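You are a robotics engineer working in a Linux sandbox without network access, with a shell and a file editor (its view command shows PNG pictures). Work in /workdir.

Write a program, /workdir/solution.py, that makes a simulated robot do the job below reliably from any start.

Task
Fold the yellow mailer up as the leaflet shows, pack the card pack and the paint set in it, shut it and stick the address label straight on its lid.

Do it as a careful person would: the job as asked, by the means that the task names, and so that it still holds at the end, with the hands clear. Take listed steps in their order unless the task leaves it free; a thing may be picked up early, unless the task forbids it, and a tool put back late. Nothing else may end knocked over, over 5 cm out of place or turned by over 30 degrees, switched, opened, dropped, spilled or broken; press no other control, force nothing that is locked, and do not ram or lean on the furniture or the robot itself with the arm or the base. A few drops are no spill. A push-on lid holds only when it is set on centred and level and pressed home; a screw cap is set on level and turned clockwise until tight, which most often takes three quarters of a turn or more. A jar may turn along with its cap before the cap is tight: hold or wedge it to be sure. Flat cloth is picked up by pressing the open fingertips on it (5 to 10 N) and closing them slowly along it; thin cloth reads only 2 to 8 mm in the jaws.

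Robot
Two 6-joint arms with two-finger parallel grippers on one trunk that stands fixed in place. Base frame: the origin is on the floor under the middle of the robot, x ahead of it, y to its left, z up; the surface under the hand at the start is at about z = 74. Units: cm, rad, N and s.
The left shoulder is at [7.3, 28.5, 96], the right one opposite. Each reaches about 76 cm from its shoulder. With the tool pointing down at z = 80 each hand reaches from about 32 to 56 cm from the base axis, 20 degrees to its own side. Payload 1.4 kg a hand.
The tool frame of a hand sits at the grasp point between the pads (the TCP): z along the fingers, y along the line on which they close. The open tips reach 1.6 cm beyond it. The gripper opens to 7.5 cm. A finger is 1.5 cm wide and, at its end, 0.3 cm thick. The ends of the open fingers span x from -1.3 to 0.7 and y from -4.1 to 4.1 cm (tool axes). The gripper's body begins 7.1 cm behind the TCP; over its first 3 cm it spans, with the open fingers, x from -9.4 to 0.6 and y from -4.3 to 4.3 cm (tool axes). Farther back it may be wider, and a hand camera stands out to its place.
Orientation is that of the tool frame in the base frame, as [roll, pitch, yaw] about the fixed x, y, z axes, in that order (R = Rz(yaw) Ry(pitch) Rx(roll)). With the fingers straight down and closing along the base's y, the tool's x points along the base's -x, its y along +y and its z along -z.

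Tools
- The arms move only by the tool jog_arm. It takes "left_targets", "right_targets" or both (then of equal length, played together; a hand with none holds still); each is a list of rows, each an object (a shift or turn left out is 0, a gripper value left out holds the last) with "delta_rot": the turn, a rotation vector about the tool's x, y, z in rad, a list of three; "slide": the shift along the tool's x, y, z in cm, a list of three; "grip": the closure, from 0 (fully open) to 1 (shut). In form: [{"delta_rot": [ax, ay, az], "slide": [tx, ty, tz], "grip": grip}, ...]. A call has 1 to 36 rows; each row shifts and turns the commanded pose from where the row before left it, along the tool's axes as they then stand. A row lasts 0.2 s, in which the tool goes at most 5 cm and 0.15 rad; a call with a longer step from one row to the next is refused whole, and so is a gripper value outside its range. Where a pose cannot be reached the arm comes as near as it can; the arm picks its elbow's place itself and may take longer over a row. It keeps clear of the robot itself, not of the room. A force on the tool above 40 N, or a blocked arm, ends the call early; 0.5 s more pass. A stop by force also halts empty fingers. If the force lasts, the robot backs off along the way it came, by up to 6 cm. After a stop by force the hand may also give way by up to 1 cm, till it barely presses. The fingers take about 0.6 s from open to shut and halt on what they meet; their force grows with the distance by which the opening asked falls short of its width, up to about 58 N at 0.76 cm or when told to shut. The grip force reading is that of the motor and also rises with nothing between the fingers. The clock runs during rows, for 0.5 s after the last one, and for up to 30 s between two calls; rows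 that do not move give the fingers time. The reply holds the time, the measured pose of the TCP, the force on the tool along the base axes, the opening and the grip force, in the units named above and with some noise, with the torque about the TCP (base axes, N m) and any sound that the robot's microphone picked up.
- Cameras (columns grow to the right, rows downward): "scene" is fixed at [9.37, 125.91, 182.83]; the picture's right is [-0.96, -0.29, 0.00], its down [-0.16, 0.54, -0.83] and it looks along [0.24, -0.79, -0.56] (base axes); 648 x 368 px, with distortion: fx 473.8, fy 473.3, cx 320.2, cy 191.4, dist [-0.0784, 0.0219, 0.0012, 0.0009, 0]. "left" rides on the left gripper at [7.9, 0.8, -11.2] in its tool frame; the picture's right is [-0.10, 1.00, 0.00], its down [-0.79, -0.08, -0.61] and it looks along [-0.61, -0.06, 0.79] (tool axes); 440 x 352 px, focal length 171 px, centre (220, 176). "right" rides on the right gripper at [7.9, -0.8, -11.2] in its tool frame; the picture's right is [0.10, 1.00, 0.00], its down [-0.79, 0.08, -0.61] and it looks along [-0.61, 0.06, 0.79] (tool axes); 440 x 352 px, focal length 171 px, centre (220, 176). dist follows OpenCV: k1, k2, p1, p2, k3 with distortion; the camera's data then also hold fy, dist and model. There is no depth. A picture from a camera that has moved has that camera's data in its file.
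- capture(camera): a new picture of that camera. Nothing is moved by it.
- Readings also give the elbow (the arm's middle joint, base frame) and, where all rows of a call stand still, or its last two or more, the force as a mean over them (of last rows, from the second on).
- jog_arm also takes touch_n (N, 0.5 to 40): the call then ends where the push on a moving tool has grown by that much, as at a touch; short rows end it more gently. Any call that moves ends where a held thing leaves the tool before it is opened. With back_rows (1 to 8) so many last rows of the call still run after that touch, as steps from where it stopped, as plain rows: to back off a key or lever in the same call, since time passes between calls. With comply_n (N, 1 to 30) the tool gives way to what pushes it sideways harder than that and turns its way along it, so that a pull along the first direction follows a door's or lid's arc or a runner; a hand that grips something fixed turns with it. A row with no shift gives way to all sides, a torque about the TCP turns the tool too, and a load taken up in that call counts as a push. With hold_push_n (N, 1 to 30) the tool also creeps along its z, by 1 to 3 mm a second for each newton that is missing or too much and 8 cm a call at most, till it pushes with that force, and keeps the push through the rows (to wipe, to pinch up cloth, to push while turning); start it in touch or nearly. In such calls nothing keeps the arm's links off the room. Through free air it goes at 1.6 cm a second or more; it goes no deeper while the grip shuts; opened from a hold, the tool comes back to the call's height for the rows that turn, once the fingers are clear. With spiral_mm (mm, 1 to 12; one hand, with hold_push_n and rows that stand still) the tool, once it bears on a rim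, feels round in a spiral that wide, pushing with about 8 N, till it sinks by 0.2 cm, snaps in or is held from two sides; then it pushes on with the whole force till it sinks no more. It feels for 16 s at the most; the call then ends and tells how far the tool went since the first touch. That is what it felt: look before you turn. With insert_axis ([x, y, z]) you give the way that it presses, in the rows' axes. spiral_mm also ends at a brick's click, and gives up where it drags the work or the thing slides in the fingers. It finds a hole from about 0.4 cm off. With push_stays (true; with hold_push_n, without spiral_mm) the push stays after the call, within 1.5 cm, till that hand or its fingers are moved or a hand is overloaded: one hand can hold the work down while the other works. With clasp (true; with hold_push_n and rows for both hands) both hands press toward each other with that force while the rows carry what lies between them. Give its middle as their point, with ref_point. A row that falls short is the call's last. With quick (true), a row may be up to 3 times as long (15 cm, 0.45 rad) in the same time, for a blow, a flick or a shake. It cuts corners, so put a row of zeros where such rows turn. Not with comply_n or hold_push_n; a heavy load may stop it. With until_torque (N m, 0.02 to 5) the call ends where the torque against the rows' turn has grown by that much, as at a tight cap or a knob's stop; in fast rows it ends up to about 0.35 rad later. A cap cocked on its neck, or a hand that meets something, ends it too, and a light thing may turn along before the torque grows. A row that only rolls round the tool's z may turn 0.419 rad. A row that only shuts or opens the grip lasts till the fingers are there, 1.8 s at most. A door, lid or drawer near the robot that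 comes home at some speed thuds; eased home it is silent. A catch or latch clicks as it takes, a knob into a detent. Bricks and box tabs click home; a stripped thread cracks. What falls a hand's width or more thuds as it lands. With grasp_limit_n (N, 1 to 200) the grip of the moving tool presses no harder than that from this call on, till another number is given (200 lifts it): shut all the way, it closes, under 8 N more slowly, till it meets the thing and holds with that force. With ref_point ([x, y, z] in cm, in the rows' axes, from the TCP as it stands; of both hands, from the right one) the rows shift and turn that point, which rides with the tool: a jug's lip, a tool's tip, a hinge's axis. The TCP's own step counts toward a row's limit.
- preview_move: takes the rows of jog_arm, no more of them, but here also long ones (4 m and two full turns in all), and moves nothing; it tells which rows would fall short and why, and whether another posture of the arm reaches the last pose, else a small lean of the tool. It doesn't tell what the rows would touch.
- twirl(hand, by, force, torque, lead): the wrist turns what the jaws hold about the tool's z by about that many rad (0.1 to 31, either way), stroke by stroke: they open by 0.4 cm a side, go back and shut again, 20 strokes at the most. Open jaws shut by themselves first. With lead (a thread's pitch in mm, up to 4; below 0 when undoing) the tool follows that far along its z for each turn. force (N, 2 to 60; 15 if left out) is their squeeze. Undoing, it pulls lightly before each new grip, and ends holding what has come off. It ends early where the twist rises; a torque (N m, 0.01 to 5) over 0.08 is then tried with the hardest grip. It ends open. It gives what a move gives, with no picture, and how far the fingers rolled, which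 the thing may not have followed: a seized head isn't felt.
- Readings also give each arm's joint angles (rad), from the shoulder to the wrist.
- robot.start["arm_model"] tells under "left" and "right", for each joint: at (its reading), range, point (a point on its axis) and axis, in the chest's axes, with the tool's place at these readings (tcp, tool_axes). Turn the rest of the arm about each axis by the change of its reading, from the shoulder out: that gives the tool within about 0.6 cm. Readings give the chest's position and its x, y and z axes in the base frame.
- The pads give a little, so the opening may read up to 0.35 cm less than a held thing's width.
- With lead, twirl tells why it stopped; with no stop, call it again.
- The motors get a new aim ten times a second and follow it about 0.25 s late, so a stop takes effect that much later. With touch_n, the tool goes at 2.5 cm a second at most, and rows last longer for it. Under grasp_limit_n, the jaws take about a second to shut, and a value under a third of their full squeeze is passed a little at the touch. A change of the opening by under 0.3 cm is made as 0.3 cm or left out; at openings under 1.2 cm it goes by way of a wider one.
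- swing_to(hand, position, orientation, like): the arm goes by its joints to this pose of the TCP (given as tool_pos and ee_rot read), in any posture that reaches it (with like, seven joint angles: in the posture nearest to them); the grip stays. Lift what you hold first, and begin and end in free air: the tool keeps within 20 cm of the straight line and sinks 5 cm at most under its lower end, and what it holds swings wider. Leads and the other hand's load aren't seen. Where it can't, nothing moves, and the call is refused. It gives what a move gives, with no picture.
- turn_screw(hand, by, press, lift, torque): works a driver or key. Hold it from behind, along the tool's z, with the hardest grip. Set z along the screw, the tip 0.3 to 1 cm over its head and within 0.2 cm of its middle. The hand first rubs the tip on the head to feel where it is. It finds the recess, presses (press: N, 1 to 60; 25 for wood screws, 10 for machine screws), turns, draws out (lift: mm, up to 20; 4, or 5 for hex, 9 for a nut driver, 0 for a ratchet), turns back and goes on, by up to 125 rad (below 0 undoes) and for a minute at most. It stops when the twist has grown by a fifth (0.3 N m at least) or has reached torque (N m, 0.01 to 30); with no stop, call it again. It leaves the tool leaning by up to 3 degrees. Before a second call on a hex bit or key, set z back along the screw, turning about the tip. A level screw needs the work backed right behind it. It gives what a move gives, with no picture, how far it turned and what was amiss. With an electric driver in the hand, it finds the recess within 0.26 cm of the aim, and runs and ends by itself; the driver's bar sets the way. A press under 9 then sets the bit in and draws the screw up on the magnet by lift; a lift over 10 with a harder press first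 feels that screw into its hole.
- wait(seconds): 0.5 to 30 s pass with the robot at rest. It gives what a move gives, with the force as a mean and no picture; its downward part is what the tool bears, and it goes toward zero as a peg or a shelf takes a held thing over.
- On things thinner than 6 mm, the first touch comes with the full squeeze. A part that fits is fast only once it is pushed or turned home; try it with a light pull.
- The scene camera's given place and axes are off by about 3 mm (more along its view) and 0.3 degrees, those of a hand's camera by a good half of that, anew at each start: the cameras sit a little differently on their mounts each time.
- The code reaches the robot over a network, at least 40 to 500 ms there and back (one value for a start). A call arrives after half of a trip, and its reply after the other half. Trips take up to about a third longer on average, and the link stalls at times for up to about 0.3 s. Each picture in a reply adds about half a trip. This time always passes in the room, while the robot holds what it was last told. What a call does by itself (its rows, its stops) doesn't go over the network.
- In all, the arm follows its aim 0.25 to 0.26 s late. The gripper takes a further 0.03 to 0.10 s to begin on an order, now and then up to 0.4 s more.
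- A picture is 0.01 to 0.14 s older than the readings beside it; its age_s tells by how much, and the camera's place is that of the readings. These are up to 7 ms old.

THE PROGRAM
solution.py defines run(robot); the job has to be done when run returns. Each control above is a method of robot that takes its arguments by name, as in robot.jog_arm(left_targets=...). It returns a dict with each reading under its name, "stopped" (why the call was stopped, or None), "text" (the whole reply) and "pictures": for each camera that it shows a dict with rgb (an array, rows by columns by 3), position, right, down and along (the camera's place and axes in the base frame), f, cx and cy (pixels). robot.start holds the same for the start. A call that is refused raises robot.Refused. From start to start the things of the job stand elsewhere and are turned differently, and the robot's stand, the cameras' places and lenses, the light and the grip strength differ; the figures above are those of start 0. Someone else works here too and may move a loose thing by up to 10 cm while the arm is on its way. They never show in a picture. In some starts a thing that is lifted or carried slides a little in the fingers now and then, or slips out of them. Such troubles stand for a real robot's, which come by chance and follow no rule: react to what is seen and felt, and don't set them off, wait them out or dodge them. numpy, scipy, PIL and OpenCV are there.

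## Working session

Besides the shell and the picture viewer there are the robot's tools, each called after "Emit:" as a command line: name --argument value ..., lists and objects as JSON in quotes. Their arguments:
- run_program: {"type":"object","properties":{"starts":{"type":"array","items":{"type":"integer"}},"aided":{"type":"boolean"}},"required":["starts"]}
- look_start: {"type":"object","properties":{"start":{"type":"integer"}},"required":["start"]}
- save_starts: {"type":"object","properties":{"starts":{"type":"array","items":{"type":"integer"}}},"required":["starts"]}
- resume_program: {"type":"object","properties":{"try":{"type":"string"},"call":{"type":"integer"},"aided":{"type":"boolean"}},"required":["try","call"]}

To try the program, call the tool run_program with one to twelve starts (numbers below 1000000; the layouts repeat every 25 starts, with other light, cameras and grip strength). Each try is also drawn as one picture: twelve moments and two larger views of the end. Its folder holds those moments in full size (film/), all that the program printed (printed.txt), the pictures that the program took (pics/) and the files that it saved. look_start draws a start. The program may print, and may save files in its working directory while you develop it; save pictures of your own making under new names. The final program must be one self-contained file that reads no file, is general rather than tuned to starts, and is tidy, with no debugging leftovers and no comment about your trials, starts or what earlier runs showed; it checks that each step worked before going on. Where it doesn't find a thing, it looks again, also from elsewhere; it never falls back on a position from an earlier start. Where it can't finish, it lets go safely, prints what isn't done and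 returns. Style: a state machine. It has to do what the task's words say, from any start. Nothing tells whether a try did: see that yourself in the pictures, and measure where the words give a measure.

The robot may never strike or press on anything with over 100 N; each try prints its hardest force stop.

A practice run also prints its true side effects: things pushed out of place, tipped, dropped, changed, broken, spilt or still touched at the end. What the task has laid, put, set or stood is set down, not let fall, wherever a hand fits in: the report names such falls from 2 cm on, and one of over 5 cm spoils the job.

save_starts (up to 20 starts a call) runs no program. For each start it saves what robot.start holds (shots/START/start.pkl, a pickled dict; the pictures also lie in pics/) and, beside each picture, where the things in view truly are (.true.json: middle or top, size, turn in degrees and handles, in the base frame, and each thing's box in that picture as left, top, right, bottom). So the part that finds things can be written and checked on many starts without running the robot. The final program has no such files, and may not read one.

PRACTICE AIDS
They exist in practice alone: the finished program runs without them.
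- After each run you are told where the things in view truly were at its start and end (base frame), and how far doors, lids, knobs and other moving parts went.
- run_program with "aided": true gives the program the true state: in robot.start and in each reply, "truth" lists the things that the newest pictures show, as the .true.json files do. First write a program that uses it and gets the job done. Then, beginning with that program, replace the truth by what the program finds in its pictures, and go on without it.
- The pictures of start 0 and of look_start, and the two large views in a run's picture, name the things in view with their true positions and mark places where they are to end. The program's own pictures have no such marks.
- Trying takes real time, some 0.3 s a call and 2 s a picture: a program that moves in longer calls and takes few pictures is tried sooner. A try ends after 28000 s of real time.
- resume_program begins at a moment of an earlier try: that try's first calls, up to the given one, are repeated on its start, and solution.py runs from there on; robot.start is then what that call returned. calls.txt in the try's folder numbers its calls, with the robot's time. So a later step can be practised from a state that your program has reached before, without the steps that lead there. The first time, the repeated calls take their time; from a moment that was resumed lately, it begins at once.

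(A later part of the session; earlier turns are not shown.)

```bash
cd /workdir; cat src/a_geo.py
```

```text
from collections import Counter, namedtuple
from contextlib import suppress
from functools import cached_property, partial
from itertools import product

import cv2
import numpy as np
from scipy.ndimage import grey_erosion, map_coordinates
from scipy.optimize import least_squares
from scipy.spatial.distance import cdist
from scipy.spatial.transform import Rotation

# ---------------------------------------------------------------- geometry

X, Y, Z = np.eye(3)
TABLE = 74.0


def vec(*values):
    return np.array(values, float)


def unit(v):
    return np.asarray(v, float) / np.linalg.norm(v)


def sind(deg):
    return np.sin(np.radians(deg))


def cosd(deg):
    return np.cos(np.radians(deg))


def wrap(deg, period=360):
    return (deg + period / 2) % period - period / 2


def turn(axis, deg):
    """Rotation matrix about an axis."""
    x, y, z = unit(axis)
    K = np.array([[0, -z, y], [z, 0, -x], [-y, x, 0]])
    return np.eye(3) + sind(deg) * K + (1 - cosd(deg)) * K @ K


def rot(axis, angle):
    """Rotation matrices about a coordinate axis (0, 1 or 2), for any array of angles."""
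    i, j = (axis + 1) % 3, (axis + 2) % 3
    R = np.zeros(np.shape(angle) + (3, 3))
    R[..., axis, axis] = 1
    R[..., i, i] = R[..., j, j] = np.cos(angle)
    R[..., j, i] = np.sin(angle)
    R[..., i, j] = -R[..., j, i]
    return R


def pose(R=None, p=(0, 0, 0)):
    M = np.zeros(np.shape(p)[:-1] + (4, 4))
    M[..., :3, :3] = np.eye(3) if R is None else R
    M[..., :3, 3], M[..., 3, 3] = p, 1
    return M


def flat_pose(x, y, yaw, z=TABLE):
    return pose(rot(2, np.radians(yaw)), np.stack([x, y, z + 0 * x], -1))


def yaw_of(M):
    return np.degrees(np.arctan2(M[1, 0], M[0, 0]))


def twist(x):
    """Pose from a rotation vector and a shift."""
    return pose(Rotation.from_rotvec(x[:3]).as_matrix(), x[3:6])


def inv(M):
    return pose(M[:3, :3].T, -M[:3, :3].T @ M[:3, 3])


def apply(M, points):
    """Move points by a pose, or sets of points by a stack of poses."""
    shift = M[:3, 3] if M.ndim == 2 else M[..., None, :3, 3]
    return np.asarray(points, float) @ M[..., :3, :3].swapaxes(-1, -2) + shift


def shifted(M, by):
    return pose(None, by) @ M


def rotvec(R):
    return Rotation.from_matrix(R).as_rotvec()


def camera_of(picture):
    return pose(np.column_stack([picture['right'], picture['down'], picture['along']]), picture['position'])


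def distance(A, B):
    """Shift (cm) and turn (rad) between two poses."""
    cosine = (np.sum(A[:3, :3] * B[:3, :3]) - 1) / 2
    return np.linalg.norm(A[:3, 3] - B[:3, 3]), np.arccos(np.clip(cosine, -1, 1))


def blend(A, B, t):
    step = rotvec(A[:3, :3].T @ B[:3, :3])
    return pose(A[:3, :3] @ Rotation.from_rotvec(step * t).as_matrix(),
                A[:3, 3] * (1 - t) + B[:3, 3] * t)


def aim(z, x):
    """Tool orientation with the fingers along z and the camera side toward x."""
    z = unit(z)
    x = unit(x - z * np.dot(x, z))
    return np.column_stack([x, np.cross(z, x), z])


def tip_at(R, point, side=0.0):
    """Tool pose with a fingertip, `side` cm off the middle, at a point."""
    return pose(R, np.asarray(point, float) - R @ vec(0, side, TIP))


# ---------------------------------------------------------------- arm model

TIP = 1.6
OPEN = 7.5
LIMITS = np.array([[-2.58, 3.02], [-1.536, 2.06], [0.035, 3.054],
                   [-1.536, 1.536], [0.035, 3.107], [-2.06, 2.06]])
STIFFNESS = vec(80, 80, 80, 10, 10, 10)
FRICTION = np.radians([0.15, 0.5, 0.35, 0.3, 0.28, 0.33])
FLANGE = np.array([[0, 0, 1], [0, 1, 0], [-1, 0, 0.0]])
HAND = vec(16.63, 0, -4.4)
UPPER, FORE, WRIST = 26.4, vec(24.5, 0, 6), 7.4


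def chain(side, q):
    """Tool poses, joint places and joint axes; side is +1 (left) or -1."""
    q = np.moveaxis(q, -1, 0)
    R = rot(2, -side * q[0])
    root = vec(6, 30 * side, 96) + 0 * R[..., 0]
    shoulder, across, vertical = root + 2 * R[..., 0], R[..., 1], R[..., 2]
    R = R @ rot(1, q[1])
    elbow = shoulder + UPPER * R[..., 2]
    R = R @ rot(1, q[2] - np.pi / 2)
    pitch = elbow + R @ FORE
    R = R @ rot(1, q[3])
    wrist, up = pitch + WRIST * R[..., 0], R[..., 2]
    R = R @ rot(2, side * (q[4] - np.pi / 2)) @ rot(0, -side * q[5])
    places = np.stack([root, shoulder, elbow, pitch, wrist, wrist], -2)
    axes = np.stack([-side * vertical, across, across, across, side * up, -side * R[..., 0]], -2)
    return pose(R @ FLANGE, wrist + R @ HAND), places, axes


def inverse(side, M):
    """Joint angles for tool poses, and by how much the arm is short of full stretch."""
    R = M[..., :3, :3] @ FLANGE.T
    x, y, z = np.moveaxis(M[..., :3, 3] - R @ HAND - vec(6, 30 * side, 96), -1, 0)
    bearing = np.arctan2(y, x)
    L = rot(2, -bearing) @ R
    yaw, pitch = np.arcsin(np.clip(L[..., 1, 0], -1, 1)), np.arctan2(-L[..., 2, 0], L[..., 0, 0])
    N = rot(2, -yaw) @ rot(1, -pitch) @ L
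    out, up = np.hypot(x, y) - 2 - WRIST * np.cos(pitch), z + WRIST * np.sin(pitch)
    fore, reach = np.hypot(FORE[0], FORE[2]), np.hypot(out, up)
    bend = np.arccos(np.clip((reach ** 2 - UPPER ** 2 - fore ** 2) / (2 * UPPER * fore), -1, 1))
    q1 = np.arctan2(out, up) - np.arctan2(fore * np.sin(bend), UPPER + fore * np.cos(bend))
    q2 = bend + np.arctan2(FORE[2], FORE[0])
    q = np.stack([-side * bearing, q1, q2, pitch - q1 - q2 + np.pi / 2,
                  side * yaw + np.pi / 2, -side * np.arctan2(N[..., 2, 1], N[..., 1, 1])], -1)
    return q, UPPER + fore - reach


def torques(side, q, force, point, moment=(0, 0, 0)):
    """Joint torques (N m) that exert a force at a point, and a moment."""
    _, places, axes = chain(side, q)
    return np.sum(axes * (np.cross((point - places) / 100, force) + moment), axis=1)


def weight_torques(side, q):
    M, P, axes = chain(side, q)
    centres = np.array([(P[1] + P[2]) / 2, (P[2] + P[3]) / 2, P[3], P[4], apply(M, (-4, 0, -9))])
    weights = vec(1.3, 1.0, 0.45, 0.4, 0.9) * 0.098
    carried = np.array([[1, 1, 1, 1, 1], [1, 1, 1, 1, 1], [0, 1, 1, 1, 1],
                        [0, 0, 0, 1, 1], [0, 0, 0, 0, 1], [0, 0, 0, 0, 1]]) * weights
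    lever = carried @ centres - carried.sum(1)[:, None] * P
    return axes[:, 1] * lever[:, 0] - axes[:, 0] * lever[:, 1]


def true_pose(side, q, errors, load=0.0):
    """Where the tool is. The errors: joint offsets, camera mount, stand, sag (six of each)."""
    middle = pose(None, (37, 0, TABLE))
    M = chain(side, q + errors[:6] + errors[18:24] * (weight_torques(side, q) - load))[0]
    return middle @ twist(errors[12:18]) @ inv(middle) @ M


# Balls (x, y, z, radius) that cover one finger and the rest of a hand.
FINGER = np.array([[0, .2, .3, .45], [-1, .2, 0, .4], [0, .4, -1.5, .6], [-2, .4, -1.6, .5],
                   [0, .6, -3.2, .7], [-3, .6, -3.2, .7], [-1.5, .7, -3.5, .7],
                   [-.3, .9, -5.2, 1], [-3, .9, -5.3, 1], [-5.6, .9, -5.3, 1],
                   [-.5, 1.1, -7, 1.1], [-4.4, 1.1, -7, 1.1], [-8.3, 1.1, -7, 1.1]])
BODY = np.array([[x, y, -8.8, 1.8] for x in (-1.1, -4.4, -7.7) for y in (-2.6, 0, 2.6)]
                + [[-4.4, 0, -12.5, 3.5], [7.9, 1, -11.5, 2], [7.9, -1, -11.5, 2],
                   [4.8, 0, -12, 1.3], [2, 0, -12, 1.3]])


HAND_BALLS = np.vstack([FINGER, FINGER * (1, -1, 1, 1), BODY])
JAW_TRAVEL = np.repeat([Y / 2, -Y / 2, 0 * Y], (len(FINGER), len(FINGER), len(BODY)), axis=0)
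RADII = np.r_[HAND_BALLS[:, 3], 5.6, 3.8, 3.8, 4.5, 4.3, 4.8, 4.0]
FINGERS = 2 * len(FINGER)


def arm_balls(side, M, opening):
    """Centres of the balls that cover a hand, its wrist and its forearm."""
    _, places, axes = chain(side, inverse(side, M)[0])
    elbow, pitch, wrist = np.moveaxis(places[..., 2:5, :], -2, 0)
    up, back = side * axes[..., 4, :], (elbow - pitch) / np.linalg.norm(FORE)
    links = [wrist + 3 * up, wrist - 2.5 * up, pitch - 3 * side * axes[..., 3, :], pitch,
             (pitch + wrist) / 2 + 4 * up, pitch + 6 * back, pitch + 12 * back]
    hand = apply(M, HAND_BALLS[:, :3] + np.multiply.outer(opening, JAW_TRAVEL))
    return np.concatenate([hand, np.stack(links, -2)], -2)


# ---------------------------------------------------------------- the mailer
# Its frame: origin on the table under the middle of the base, X to the right,
# Y toward the lid. Flaps that come in pairs are keyed (name, +1 or -1 along X).

CARD = 0.3


def mirrored(half):
    return half + [(-x, y) for x, y in half[::-1]]


def mailer_panels():
    """name: (parent, middle of the crease, direction away from it, outline)."""
    panels = {
        'base': (None, (0, 0), (0, 1), mirrored([(9.32, -5.91), (9.32, 5.91)])),
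        'front': ('base', (0, -5.91), (0, -1), mirrored([(8.99, -11.95), (8.99, -5.91)])),
        'back': ('base', (0, 5.91), (0, 1), mirrored([(8.99, 5.91), (8.99, 11.97)])),
        'lid': ('back', (0, 11.97), (0, 1), mirrored([(8.22, 11.97), (8.22, 23.46)])),
        'tuck': ('lid', (0, 23.46), (0, 1), mirrored(
            [(7.75, 23.46), (7.75, 27), (7.5, 27.9), (6.7, 28.65), (5.6, 28.95)]))}
    ear = [(8.99, 6.15), (14.5, 6.15), (14.5, 10.15), (12.3, 11.65), (8.99, 11.85)]
    pairs = {
        'front ear': ('front', (8.99, -9), [(x, -y) for x, y in ear[::-1]]),
        'back ear': ('back', (8.99, 9), ear),
        'wing': ('lid', (8.22, 18.5), [(8.22, 12.05), (9.5, 12.6), (11, 13.7), (12.4, 15.5), (13.4, 17.1),
                                       (13.45, 19), (13.3, 21.1), (8.22, 22.9)]),
        'outer': ('base', (9.32, 0), [(9.32, -5.95), (15.44, -5.95), (15.44, 5.95), (9.32, 5.95)]),
        'rim': ('outer', (15.44, 0), [(15.44, -5.65), (16.11, -5.65), (16.11, 5.65), (15.44, 5.65)]),
        'inner': ('rim', (16.11, 0), [(16.11, -5.65), (22, -5.35), (22, 5.35), (16.11, 5.65)])}
    for s in (1, -1):
        for name, (parent, (x, y), outline) in pairs.items():
            panels[name, s] = ((parent, s) if parent in pairs else parent, (s * x, y), (s, 0),
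                               [(s * a, b) for a, b in outline[::s]])
    return {name: (parent, vec(*crease, CARD / 2), vec(*away, 0), np.array(outline, float))
            for name, (parent, crease, away, outline) in panels.items()}


PANELS = mailer_panels()
NAMES = list(PANELS)
CREASES = np.array([pose(np.column_stack([np.cross(away, Z), away, Z]), crease) for _, crease, away, _ in PANELS.values()])
UNCREASE = np.linalg.inv(CREASES)


def edge_lines(outline):
    """Outward normal and offset of each edge of a convex outline, padded to ten."""
    along = np.roll(outline, -1, 0) - outline
    normals = along[:, ::-1] * (1, -1) / np.linalg.norm(along, axis=1)[:, None]
    return np.resize(np.c_[normals, -np.sum(outline * normals, 1)], (10, 3))


EDGE_LINES = np.array([edge_lines(panel[3]) for panel in PANELS.values()])


def beside_panels(local):
    """How far points, given in each panel's own frame, lie outside its outline."""
    return (EDGE_LINES[..., :2] @ local[..., :2].swapaxes(-1, -2) + EDGE_LINES[..., 2:]).max(-2)


def in_frames(frames, points):
    """Points in the frame of each panel."""
    return (points[..., None, :, :] - frames[..., None, :3, 3]) @ frames[..., :3, :3]


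def panel_gaps(frames, centres):
    """Distance of each panel (rows) from each point (columns)."""
    local = in_frames(frames, centres)
    return np.hypot(np.maximum(beside_panels(local), 0), local[..., 2] - CARD / 2) - CARD / 2


def kind(name):
    return name if isinstance(name, str) else name[0]


class Mailer:
    """Where the mailer lies and how far each flap is folded (degrees)."""

    def __init__(self, place, angles=()):
        self.place = place
        self.angles = {**dict.fromkeys(PANELS, 0.0), **dict(angles)}

    def but(self, changes):
        """The mailer with other angles for some flaps, or in another 'place'."""
        angles = {**self.angles, **changes}
        return Mailer(angles.pop('place', self.place), angles)

    @cached_property
    def frames(self):
        """For each panel, the pose that takes its flat outline to where it is."""
        bends = CREASES @ pose(rot(0, np.radians([self.angles[name] for name in NAMES])), 0 * CREASES[:, 0, :3]) @ UNCREASE
        frames = {None: self.place}
        for name, bend in zip(NAMES, bends):
            frames[name] = frames[PANELS[name][0]] @ bend
        return np.array([frames[name] for name in NAMES])

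    def flap(self, name, angle=None):
        """Frame of a flap: origin on its crease, y away from it, z out of its inner face."""
        frame = self.frames[NAMES.index(name)] @ CREASES[NAMES.index(name)]
        return frame if angle is None else frame @ pose(turn(X, angle - self.angles[name]))
```

```bash
cd /workdir; cat src/b_arm.py
```

```text
# ---------------------------------------------------------------- moving

class Trouble(Exception):
    """A step could not be done as planned; the job looks again and retries."""


class NoRoom(Trouble):
    """The arms cannot do a step with the mailer where it is."""


def expect(condition, complaint):
    if not condition:
        raise Trouble(complaint)


# A true tool pose, the jaws' opening, and the force and moment to exert there.
Target = namedtuple('Target', 'pose opening push', defaults=(None, np.zeros(6)))
USUAL_ERRORS = np.r_[np.zeros(18), 0, 0.001, -0.0005, 0.009, 0.013, 0.006]


def pressing(M, opening, force, side=0.0):
    """Target that exerts a force with the fingertips, `side` cm off the middle."""
    lever = M[:3, :3] @ vec(0, side, TIP) / 100
    return Target(M, opening, np.r_[force, np.cross(lever, force)])


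class Hand:
    """One arm: its readings, its calibration and what it was last told."""

    def __init__(self, side, reply):
        self.side, self.name = side, 'left' if side > 0 else 'right'
        self.errors = USUAL_ERRORS.copy()
        self.busy = None
        self.cargo = np.zeros((0, 4))
        self.update(reply)
        self.rebase()
        self.mount = inv(self.read) @ camera_of(reply['pictures'][self.name])

    def update(self, reply):
        R = Rotation.from_euler('xyz', reply[self.name + '_ee_rot']).as_matrix()
        self.read = pose(R, reply[self.name + '_tool_pos'])
        self.q = inverse(self.side, self.read)[0]
        self.opening = reply[self.name + '_opening']

    def rebase(self):
        """Take the measured pose as the commanded one, as the robot does after a stop."""
        self.commanded, self.commanded_q, self.wanted_q = self.read, self.q, self.q
        self.lead, self.trim, self.checks = np.zeros(6), np.zeros(6), 0
        self.target = Target(self.pose, self.opening)

    def check(self):
        """In free air the readings show what is commanded, which a stop leaves a little uncertain."""
        self.checks += 1
        self.commanded = blend(self.commanded, chain(self.side, self.q + self.lead)[0], max(1 / self.checks, 0.15))
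        self.commanded_q = inverse(self.side, self.commanded)[0]

    @property
    def load(self):
        """Joint torques beyond friction."""
        lag = self.commanded_q - self.q
        return (lag - np.clip(lag, -FRICTION, FRICTION)) * STIFFNESS

    @property
    def pose(self):
        return true_pose(self.side, self.q, self.errors, self.load)

    def tip(self, side=0):
        return apply(self.pose, (0, side * self.opening / 2, TIP))

    def joints_for(self, M):
        """The joint readings at which the tool truly has this pose."""
        read = M
        for _ in range(3):
            q, _ = inverse(self.side, read)
            read = chain(self.side, q)[0] @ inv(true_pose(self.side, q, self.errors)) @ M
        return inverse(self.side, read)[0]

    def room(self, M):
        """How far poses are from the arm's limits, in a measure like centimetres."""
        q, slack = inverse(self.side, M)
        q = q - self.errors[:6]
        return np.minimum(20 * np.minimum(q - LIMITS[:, 0], LIMITS[:, 1] - q).min(-1), 2 * slack) - 1.2

    def balls(self):
        return arm_balls(self.side, self.target.pose, self.target.opening)

    def command(self, target):
        """Pose to command for a target: ahead of it by the friction and the load."""
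        q = self.joints_for(target.pose)
        self.lead = np.clip(self.lead + 3 * (q - self.wanted_q), -FRICTION, FRICTION)
        self.wanted_q, self.target = q, target
        load = torques(self.side, q, target.push[:3], target.pose[:3, 3], target.push[3:])
        q = q + self.lead + self.trim + load * (1 / STIFFNESS + self.errors[18:24])
        self.commanded_q = np.clip(q, LIMITS[:, 0] + 0.01, LIMITS[:, 1] - 0.01)
        return chain(self.side, self.commanded_q)[0]

    def line(self, targets, speed, spin):
        """Targets at even steps along straight lines."""
        steps, last = [], self.target
        for goal in targets:
            goal = goal if isinstance(goal, Target) else Target(goal)
            if goal.opening is None:
                goal = goal._replace(opening=last.opening)
            shift, angle = distance(last.pose, goal.pose)
            count = int(np.ceil(max(shift / speed, angle / spin, abs(goal.opening - last.opening) / 1.5,
                                    np.abs(goal.push - last.push).max() / 6, 0.5)))
            for t in np.arange(1, count + 1) / count:
                steps.append(Target(blend(last.pose, goal.pose, t), last.opening * (1 - t) + goal.opening * t,
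                                    last.push * (1 - t) + goal.push * t))
            last = goal
        return steps


def block(M, size):
    """An obstacle: a box that stands on the pose M."""
    return inv(M @ pose(None, (0, 0, size[2] / 2))), vec(*size) / 2


def outside(obstacle, points):
    """Distance of points from an obstacle."""
    into, half = obstacle
    beyond = np.abs(apply(into, points)) - half
    return np.linalg.norm(np.maximum(beyond, 0), axis=-1) + np.minimum(beyond.max(-1), 0)


FIXTURES = {'table': block(flat_pose(60, 0, 0, TABLE - 10), (120, 240, 10)),
            'trunk': block(flat_pose(0, 0, 0, 60), (35, 90, 29.5)),
            'leaflet': block(flat_pose(78, 0, 0), (22, 200, 30)),
            'unseen': block(flat_pose(45, 0, 0), (60, 240, 9))}


class Arms:
    """Both arms, with a map of what they must keep clear of."""

    def __init__(self, robot):
        self.robot = robot
        self.hands = {side: Hand(side, robot.start) for side in (1, -1)}
        self.obstacles = dict(FIXTURES)
        self.mailer = Mailer(np.eye(4))
        self.clicks = 0
        self.random = np.random.default_rng(0)

    def other(self, hand):
        return self.hands[-hand.side]

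    def take(self, reply):
        for hand in self.hands.values():
            hand.update(reply)
        self.clicks += str(reply.get('heard')).count('click')
        return reply

    def wait(self, seconds):
        return self.take(self.robot.wait(seconds=seconds))

    def play(self, paths, **options):
        """Run targets, one a row, for one hand or both. Returns why it stopped, if it did."""
        rows = {hand: [] for hand in paths}
        for i in range(max(map(len, paths.values()))):
            goals = {hand: hand.command(path[min(i, len(path) - 1)]) for hand, path in paths.items()}
            gaps = np.array([distance(hand.commanded, M) for hand, M in goals.items()])
            count = int(np.ceil(max((gaps / (4.8, 0.145)).max(), 0.5)))
            for hand, M in goals.items():
                begin = hand.commanded
                for t in np.arange(1, count + 1) / count:
                    step = inv(hand.commanded) @ blend(begin, M, t)
                    hand.commanded = hand.commanded @ step
                    rows[hand].append({'slide': step[:3, 3].tolist(), 'delta_rot': rotvec(step[:3, :3]).tolist(),
                                       'grip': float(np.clip(1 - hand.target.opening / OPEN, 0, 1))})
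                hand.commanded = M
        for i in range(0, max(map(len, rows.values())), 36):
            batch = {hand.name + '_targets': mine[i:i + 36] for hand, mine in rows.items()}
            reply = self.take(self.robot.jog_arm(**batch, **options))
            if reply['stopped'] or 'short' in reply['text']:
                self.after_stop(paths)
                return reply['stopped'] or 'a pose was out of reach'
        return None

    def after_stop(self, moving):
        """A stop cancels what both arms were told; a hand that only held something down presses anew."""
        resting = {hand: hand.target for hand in self.hands.values() if hand not in moving}
        for hand in self.hands.values():
            hand.rebase()
        for hand, target in resting.items():
            hand.target = hand.target._replace(opening=target.opening)
            if target.push.any():
                self.play({hand: [target]})

    def move(self, hand, *targets, speed=2.0, spin=0.1, loose=False, **options):
        """Straight lines through targets. A stop is trouble, but card may slide out of `loose` jaws."""
        stop = self.play({hand: hand.line(targets, speed, spin)}, **options)
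        if stop and loose and 'left the tool' in stop:
            stop = self.play({hand: hand.line(targets[-1:], speed, spin)}, **options)
        if stop:
            raise Trouble(stop)

    def jaws(self, hand, opening, **options):
        """Work the fingers and leave the arm as it is told."""
        rows = [{'grip': float(1 - opening / OPEN)}] * 2
        if self.take(self.robot.jog_arm(**{hand.name + '_targets': rows}, **options))['stopped']:
            self.after_stop([hand])
        hand.target = hand.target._replace(opening=opening)

    def settle(self, hand, tolerance=0.12):
        """In free air, take out what is left between the tool and its target."""
        for _ in range(3):
            shift, angle = distance(hand.pose, hand.target.pose)
            if shift < tolerance and angle < 0.012:
                return
            miss = hand.wanted_q - hand.q
            lead = np.where(np.abs(miss) > 0.0015, np.sign(miss) * FRICTION, hand.lead)
            hand.trim = np.clip(hand.trim + 0.8 * miss * (lead * hand.lead > 0), -0.02, 0.02)
            hand.lead = lead
            self.move(hand, hand.target)

    # -- clearance and routes

    def clearance(self, hand, poses, opening, frames, touching=(), partner=None):
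        """For each pose, the least gap of an arm from the room, the mailer's panels and the other arm.

        The fingers may meet whatever `touching` names; the table stands for flat panels, too."""
        centres = np.concatenate([arm_balls(hand.side, poses, opening), apply(poses, hand.cargo[:, :3])], 1)
        radii = np.r_[RADII, hand.cargo[:, 3]]
        gaps = panel_gaps(frames, centres) - radii
        met = np.array([name in touching for name in NAMES]) | ('table' in touching) & (frames[..., 2, 2] > 0.995)
        gaps[..., :FINGERS] += 99 * met[..., None]
        gaps = [gaps.min((1, 2))]
        for name, obstacle in self.obstacles.items():
            gaps.append((outside(obstacle, centres) - radii)[:, FINGERS * (name in touching):].min(1))
        if partner is not None:
            apart = cdist(centres.reshape(-1, 3), partner.reshape(-1, 3)) - np.resize(RADII, partner.size // 3)
            gaps.append((apart.min(1).reshape(len(poses), -1) - radii).min(1) - 1)
        return np.min(gaps, axis=0)

    def route(self, hand, goal, opening):
        """A path of poses to the goal that is straight in the joints between a few waypoints."""
        begin, side = hand.target.pose, hand.side
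        gaps = partial(self.clearance, hand, opening=max(opening, hand.target.opening),
                       frames=self.mailer.frames, partner=self.other(hand).balls())
        ends = np.array([begin, goal])
        tight = gaps(ends)

        def leg(a, b):
            count = int(np.ceil(max(np.abs((b - a) * (50, 50, 40, 32, 28, 22)).sum() / 4.5, 1)))
            poses = chain(side, np.linspace(a, b, count + 1)[1:])[0]
            need = (tight - 0.3 + 0.15 * cdist(poses[:, :3, 3], ends[:, :3, 3])).min(1)
            return list(poses) if np.all(gaps(poses) >= np.minimum(need, 2.0)) else None

        rest = vec(0.1, 0.1, 1.4, 1.2, 1.57, 0)
        for attempt in range(400):
            lifts = self.random.uniform(0, min(attempt / (1 + len(hand.cargo)), 15), 2)
            stops = [inverse(side, M)[0] for M in
                     (begin, shifted(begin, lifts[0] * Z), shifted(goal, lifts[1] * Z), goal)]
            if attempt > 12 or len(hand.cargo) and attempt % 2:
                middle = (stops[1] + stops[2]) / 2
                stops.insert(2, middle + (rest - middle) * self.random.uniform(0, 1.2, 6))
            stops[1:-1] = np.clip(stops[1:-1], LIMITS[:, 0] + 0.12, LIMITS[:, 1] - 0.12)
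            path = []
            for a, b in zip(stops, stops[1:]):
                poses = leg(a, b)
                if poses is None:
                    break
                path += poses
            else:
                return path
        raise Trouble('no free way for the %s hand' % hand.name)

    def travel(self, hand, goal, opening=None):
        """Go through free air to a pose."""
        opening = hand.target.opening if opening is None else opening
        path, kept = self.route(hand, goal, opening), [hand.target.pose]
        for M, after in zip(path, path[1:]):
            shift, angle = distance(kept[-1], after)
            if shift > 4.3 or angle > 0.125:
                kept.append(M)
        hand.trim = np.zeros(6)
        self.move(hand, *(Target(M, opening) for M in kept[1:] + [goal]), speed=4.5, spin=0.135)
        if not len(hand.cargo):
            hand.check()

    def park(self, hand):
        """Out of the way, with the camera on the work."""
        goal = pose(aim(vec(0.15, -0.25 * hand.side, -1), vec(-1, 0.8 * hand.side, 0)), (31, 30 * hand.side, 95))
        if distance(hand.target.pose, goal)[0] > 1:
            self.travel(hand, goal, 0)
```

```bash
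cd /workdir; cat src/c_see.py
```

```text
# ---------------------------------------------------------------- pictures

def ramp(value, low, high):
    return np.clip((value - low) / (high - low), 0, 1)


def climb(score, x, steps, rounds):
    """Pattern search for the highest score, halving the steps each round."""
    x, best = np.array(x, float), score(x)
    for step in np.multiply.outer(0.5 ** np.arange(rounds), np.r_[np.diag(steps), -np.diag(steps)]):
        for _ in range(12):
            before = best
            for move in step:
                value = score(x + move)
                if value > best:
                    x, best = x + move, value
            if best == before:
                break
    return x, best


class View:
    """A picture, its camera's pose, and how far that pose may be off (rad, cm)."""

    def __init__(self, picture, camera, doubt=(0.003, 0.08)):
        self.picture, self.camera, self.doubt = picture, camera, doubt
        self.rgb = cv2.GaussianBlur(picture['rgb'].astype(np.float32), (0, 0), 0.5)
        r, g, b = cv2.split(self.rgb)
        self.yellow = np.maximum(r - b, 0)
        self.card = ramp(self.yellow / (r + 10), 0.5, 0.62)
        dark = (np.abs(g - r) < 0.13 * g + 5) & (np.abs(r - b) < 0.35 * r + 8) & (g < 110)
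        self.dark = cv2.morphologyEx(dark.astype(np.float32), cv2.MORPH_OPEN, np.ones((4, 4)))
        self.clear = 1 - cv2.dilate(self.dark, np.ones((5, 5)))

    def project(self, points):
        lens = self.picture
        local = apply(inv(self.camera), points)
        xy = local[..., :2] / np.maximum(local[..., 2:], 0.3)
        if 'dist' in lens:
            k1, k2, p1, p2 = lens['dist'][:4]
            r = np.minimum(np.sum(xy * xy, -1, keepdims=True), 2)
            xy = xy * (1 + k1 * r + k2 * r * r + 2 * (xy @ (p2, p1))[..., None]) + r * (p2, p1)
        return xy * (lens['f'], lens.get('fy', lens['f'])) + (lens['cx'] - 0.5, lens['cy'] - 0.5)

    @staticmethod
    def at(layer, pixels):
        return map_coordinates(layer, [pixels[..., 1], pixels[..., 0]], order=1, prefilter=False)

    def cover(self, shapes):
        """The pixels that convex shapes, each given by its corners, cover."""
        mask = np.zeros(self.card.shape, np.uint8)
        for corners in np.clip(self.project(shapes) * 8, -3e4, 3e4).round().astype(np.int32):
            cv2.fillConvexPoly(mask, cv2.convexHull(corners), 1, shift=3)
        return mask

    def total(self, layer, shapes):
        mask = self.cover(shapes)
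        return cv2.mean(layer, mask)[0] * cv2.countNonZero(mask)

    def ignore(self, shapes):
        """Take no notice of the pixels that some shapes cover."""
        hidden = self.cover(shapes)
        self.dark, self.clear = np.maximum(self.dark, hidden), self.clear * (1 - hidden)

    @cached_property
    def card_votes(self):
        return (2 * self.card - 1) * (1 - self.dark)


# ---------------------------------------------------------------- following the mailer

def edge_marks():
    """Marks along the panels' edges and the base's slots: panel, place, outward normal, crease (or -1)."""
    marks = []
    for index, (name, (parent, _, _, outline)) in enumerate(PANELS.items()):
        for a, b in zip(outline, np.roll(outline, -1, 0)):
            length = np.linalg.norm(b - a)
            normal = np.cross(vec(*(b - a), 0) / length, Z)
            for t in np.arange(0.35, length - 0.3, 0.5):
                x, y = a + (b - a) * t / length
                beyond = beside_panels((vec(x, y, 0) + 0.03 * normal)[None, None])[:, 0] < 0
                other = NAMES[beyond.argmax()] if beyond.any() else None
                crease = -1 if other is None else index if other == parent else NAMES.index(other)
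                notch, tab = y < -11 and abs(x) < 1.3, abs(x) > 21.9 and 1.9 < abs(y) < 4.4
                if not notch and not tab:
                    marks.append((index, (x, y, CARD / 2), normal, crease, beyond.argmax()))
    for s, t, edge, y in product((1, -1), (1, -1), (1, -1), (2.4, 2.9, 3.4, 3.9)):
        marks.append((0, (8.65 * s - 0.21 * edge, t * y, CARD / 2), edge * X, -1, 0))
    return map(np.array, zip(*marks))


def lineage(name):
    return [] if name is None else [name] + lineage(PANELS[name][0])


OWNER, MARK, OUTWARD, ON_CREASE, NEIGHBOUR = edge_marks()
ON_SLOT = (OWNER == 0) & (ON_CREASE < 0) & (np.abs(MARK[:, 1]) < 5)
CARRIES = np.array([[name in lineage(other) for other in NAMES] for name in NAMES])
CORNERS = np.array([np.resize(np.c_[outline, np.full(len(outline), CARD / 2)], (10, 3)) for *_, outline in PANELS.values()])
Edges = namedtuple('Edges', 'points pixels normals length alone')


def sight_lines(frames, eye, points):
    """For each panel and point: whether the line of sight meets the panel, and how far behind it the point is."""
    eye, local = in_frames(frames, eye[None]), in_frames(frames, points)
    above, below = eye[..., 2] - CARD / 2, local[..., 2] - CARD / 2
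    share = above / np.where(np.abs(above - below) < 1e-6, 1e-6, above - below)
    return (share > 0) & (beside_panels(eye + (local - eye) * share[..., None]) < 0.1), -below * np.sign(above)


def edges_in(view, mailers, marks):
    """How marks appear to a camera, for several states of the mailer.

    A hidden mark has no length; one that is `alone` has no card next to it in the picture."""
    frames, eye = np.array([mailer.frames for mailer in mailers]), view.camera[:3, 3]
    bends = np.array([[mailer.angles[name] for name in NAMES] + [90] for mailer in mailers])
    R, origin = frames[..., :3, :3][:, OWNER[marks]], frames[..., :3, 3][:, OWNER[marks]]
    points, outward = (np.einsum('hnij,nj->hni', R, v[marks]) for v in (MARK, OUTWARD))
    face = np.sign(np.sum((eye - origin) * R[..., 2], -1, keepdims=True) - CARD / 2)
    points, run = points + origin + face * R[..., 2] * CARD / 2, face * np.cross(R[..., 2], outward)
    pixels = view.project(points)
    along = view.project(points + 0.5 * run) - pixels
    length = np.linalg.norm(along, axis=-1) + 1e-6
    met, behind = sight_lines(frames, eye, points)
    shown = (apply(inv(view.camera), points)[..., 2] > 2) & ~np.any(met & (behind > 0.2), 1)
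    shown &= np.abs(bends[:, ON_CREASE[marks]]) > 35
    sight = (eye - points) / np.linalg.norm(eye - points, axis=-1, keepdims=True)
    creased = frames[..., :3, 2][:, np.where(ON_CREASE < 0, OWNER, NEIGHBOUR)[marks]]
    shown = shown * ramp(np.minimum(*(np.abs(np.sum(sight * normal, -1)) for normal in (R[..., 2], creased))), E0, E1)
    shown = shown * np.where(face[..., 0] * R[..., 2, 2] < -0.2, DN, 1)
    aside = np.cross(run, sight)
    alone = ~sight_lines(frames, eye, points + 0.5 * aside / np.linalg.norm(aside, axis=-1, keepdims=True))[0].any(1)
    return Edges(points, pixels, along[..., ::-1] * (-1, 1) / length[..., None], np.minimum(length, 6) * shown,
                 alone | ON_SLOT[marks])


def contrast(view, edges, offsets, reach):
    """Step in yellow across edges at offsets (px), its level, whether card lies as it should, and no robot."""
    def layer(values, by):
        return view.at(values, edges.pixels[..., None, :] + (offsets + by)[:, None] * edges.normals[..., None, :])

    inner, outer, within, beyond = (layer(view.yellow, -reach), layer(view.yellow, reach),
                                    layer(view.card, -2), layer(view.card, 2))
    card = np.where(edges.alone[..., None], within * (1 - AL * beyond), np.maximum(within, beyond) * (1 - AM + AM * np.minimum(within, beyond)))
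    return np.abs(inner - outer), np.maximum(inner, outer) + 15, card, layer(view.clear, 0)


AL, AM, E0, E1, DN = 0.9, 0.5, 0.08, 0.3, 0.5
def support(views, mailers, marks):
    """How well pictures bear out the marks, and how well they could, for several states of the mailer."""
    found = possible = 0
    for view in views:
        edges = edges_in(view, mailers, marks)
        step, level, card, clear = (a[..., 0] for a in contrast(view, edges, np.zeros(1), 2))
        votes = card * (1.3 * ramp(step / level, 0.05, 0.25) + 0.7) - 1
        found, possible = found + np.sum(votes * clear * edges.length, 1), possible + np.sum(clear * edges.length, 1)
    return found, possible


def scan(views, mailer, name, spread, expected):
    """Try one flap at angles round the expected one."""
    angles = np.r_[mailer.angles[name], np.arange(max(expected - 3 * spread, -15), min(expected + 3 * spread, 172), 2.5)]
    mailers = [mailer.but({name: angle}) for angle in angles]
    lowest = np.array([apply(other.frames, CORNERS)[..., 2].min() for other in mailers])
    scores = support(views, mailers, CARRIES[NAMES.index(name), OWNER])[0] - 100 * np.maximum(TABLE - lowest, 0)
    return mailers[np.argmax(scores - 4 * ((angles - expected) / spread) ** 2)]


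def match(view, mailer, reach):
    """Marks that find an edge within reach (px): panels, points, misses (px), their gradients and weights."""
    edges = Edges(*(a[0] for a in edges_in(view, [mailer], slice(None))))
    offsets = np.arange(-reach, reach + 0.1, 0.5)
    step, level, card, clear = contrast(view, edges, offsets, 1)
    rows = np.arange(len(step))
    best = np.clip(np.argmax(step / level.max(1)[:, None] * card * clear * (1 - 0.5 * (offsets / reach) ** 2), 1), 1, len(offsets) - 2)
    a, b, c = (step[rows, best + k] for k in (-1, 0, 1))
    misses = offsets[best] + np.clip((c - a) / (4 * np.maximum(2 * b - a - c, 1e-3)), -0.5, 0.5)
    slopes = np.stack([np.sum((view.project(edges.points + 0.1 * axis) - edges.pixels) * edges.normals, 1) * 10
                       for axis in (X, Y, Z)], 1)
    noise = np.hypot(0.5, np.where(ON_CREASE < 0, 0.06, 0.15) * np.linalg.norm(slopes, axis=1))
    weights = ramp(b / level[rows, best], 0.06, 0.3) * (card * clear)[rows, best] * edges.length / 16 / noise ** 2
    weights /= 1 + (misses / np.maximum(2 * noise, reach / 3)) ** 2
    used = weights > 0
    return OWNER[used], edges.points[used], misses[used], slopes[used], weights[used]


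def snap(views, mailer, spreads, slide, reaches):
    """Fit the mailer, and the cameras within their doubt, to the edges. Also gives the fit's information matrix."""
    prior = np.r_[0.1 * slide, slide, slide, np.radians(spreads), np.repeat([view.doubt for view in views], 3)]
    total, first = np.zeros(len(prior)), 3 + len(NAMES)
    for reach in reaches:
        flaps = mailer.frames @ CREASES
        normal, pull = np.diag(prior ** -2.0), -total / prior ** 2
        for i, view in enumerate(views):
            owners, points, misses, slopes, weights = match(view, mailer, reach)
            R, eye = view.camera[:3, :3], view.camera[:3, 3]
            J = np.zeros((len(points), len(prior)))
            J[:, :3] = np.c_[np.cross(points - mailer.place[:3, 3], slopes)[:, 2], slopes[:, :2]]
            J[:, 3:first] = CARRIES.T[owners] * np.sum(
                np.cross(points[:, None] - flaps[:, :3, 3], slopes[:, None]) * flaps[:, :3, 0], -1)
            J[:, first + 6 * i:][:, :6] = -np.c_[np.cross(points - eye, slopes) @ R, slopes @ R]
            normal, pull = normal + J.T * weights @ J, pull + J.T @ (weights * misses)
        x = np.linalg.solve(normal, pull)
        total += x
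        place = flat_pose(*mailer.place[:2, 3] + x[1:3], yaw_of(mailer.place) + np.degrees(x[0]))
        mailer = Mailer(place, {name: mailer.angles[name] + np.degrees(d) for name, d in zip(NAMES, x[3:])})
        for view, change in zip(views, x[first:].reshape(-1, 6)):
            view.camera = view.camera @ twist(change)
    return mailer, normal


def silhouette(views, mailer):
    shapes = apply(mailer.frames, CORNERS)
    return sum(view.total(view.card_votes, shapes) for view in views)


def best_place(score, spots, yaws, step):
    """The highest scoring (x, y, yaw), sought from the best of some spots for each of some yaws."""
    starts = [max(((*spot, yaw) for spot in spots), key=score) for yaw in yaws]
    tops = sorted((climb(score, x, (step, step, 8), 2) for x in starts), key=lambda found: found[1])[-3:]
    return max((climb(score, x, (step / 4, step / 4, 2), 3) for x, _ in tops), key=lambda found: found[1])


def search(views, mailer, spots, yaws):
    """The mailer in the place where its outline covers most card and least else."""
    x, _ = best_place(lambda x: silhouette(views, mailer.but({'place': flat_pose(*x)})), spots, yaws, 3)
    return mailer.but({'place': flat_pose(*x)})


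Tracked = namedtuple('Tracked', 'mailer fit told')


def track(views, mailer, spreads):
    """The mailer as pictures show it, from a guess whose flaps may be off by their spreads (degrees).

    Also gives how well it fits (over 0.3 when it is right) and which flaps the pictures tell of."""
    cameras, fits = [view.camera for view in views], []

    def misplaced(x):
        return mailer.but({'place': mailer.place @ flat_pose(*x, 0)})

    shift = climb(lambda x: silhouette(views, misplaced(x)) - 30 * x @ (x * (1, 1, 0.1)), np.zeros(3), (1, 1, 3), 3)[0]
    for guess in [mailer] + [misplaced(shift)] * int(np.abs(shift * (1, 1, 0.3)).max() > 0.4):
        for view, camera in zip(views, cameras):
            view.camera = camera
        for reaches in ((12, 8, 5), (6, 4)):
            guess = snap(views, guess, spreads, 1.0, reaches)[0]
            for name, spread in zip(NAMES, spreads):
                if spread > 3.5:
                    guess = scan(views, guess, name, spread, mailer.angles[name])
        guess, information = snap(views, guess, np.minimum(spreads, 5), 0.5, (4, 3, 3))
        told = np.degrees(np.sqrt(np.diag(np.linalg.inv(information))))[3:3 + len(NAMES)] < 0.6 * np.minimum(spreads, 5)
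        found, possible = support(views, [guess], slice(None))
        fits.append(Tracked(guess, found[0] / (possible[0] + 60), told))
    return max(fits, key=lambda tracked: tracked.fit)


def find_camera(view, mailer, rough):
    """Correct a camera's pose by the mailer as it is known. Gives the information matrix of that pose."""
    start, view.doubt = view.camera, (0.1, 3)

    def score(x):
        view.camera = start @ twist(np.r_[x, 0, 0, 0])
        return view.total(view.card_votes, apply(mailer.frames, CORNERS))

    if rough:
        score(climb(score, np.zeros(3), (0.04, 0.04, 0.04), 3)[0])
    return snap([view], mailer, np.full(len(NAMES), 0.01), 0.001, (16, 12, 8, 5, 3, 3, 3)[0 if rough else 2:])[1][-6:, -6:]


# ---------------------------------------------------------------- calibrating the arms

# A hand's joints, and its camera's mount, pose in the mailer's frame and that pose's weights.
Sighting = namedtuple('Sighting', 'side q mount camera weights')
ERROR_SPREADS = np.r_[[0.05] * 6, [0.003] * 3, [0.15] * 3, [0.01] * 3, [0.4] * 3, 0.001, 0.001, 0.001, 0.003, 0.004, 0.003]


def camera_pose(side, q, errors, mount, load=0.0):
    return true_pose(side, q, errors, load) @ twist(errors[6:12]) @ mount


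def sighting(side, q, mount, view, mailer, rough):
    """What a view of the flat mailer tells about a camera, or None if it does not fit."""
    information = find_camera(view, mailer, rough)
    found, possible = support([view], [mailer], slice(None))
    if found[0] < max(0.25 * possible[0], 80):
        return None
    spread = np.linalg.inv(information) + np.diag(np.repeat((0.002, 0.03), 3) ** 2)
    return Sighting(side, q, mount, inv(mailer.place) @ view.camera, np.linalg.cholesky(np.linalg.inv(spread)).T)


def fit_errors(sightings, place, errors):
    """The mailer's place and both arms' errors that explain the sightings, and how badly each of them fits."""
    spreads = np.tile(ERROR_SPREADS, 2)

    def unpack(x):
        return flat_pose(*x[:3]), dict(zip((1, -1), USUAL_ERRORS + (x[3:] * spreads).reshape(2, -1)))

    def misses(x):
        place, errors = unpack(x)
        gaps = np.array([inv(place @ s.camera) @ camera_pose(s.side, s.q, errors[s.side], s.mount) for s in sightings])
        gaps = np.c_[rotvec(gaps[:, :3, :3]), gaps[:, :3, 3]]
        return np.r_[np.einsum('nij,nj->ni', [s.weights for s in sightings], gaps).ravel(), x[3:]]

    x = np.r_[place[:2, 3], yaw_of(place), np.ravel([errors[side] - USUAL_ERRORS for side in (1, -1)]) / spreads]
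    fit = least_squares(misses, x, loss='soft_l1', f_scale=2, max_nfev=12)
    return *unpack(fit.x), np.sqrt(np.mean(fit.fun[:-len(spreads)].reshape(-1, 6) ** 2, 1))
```

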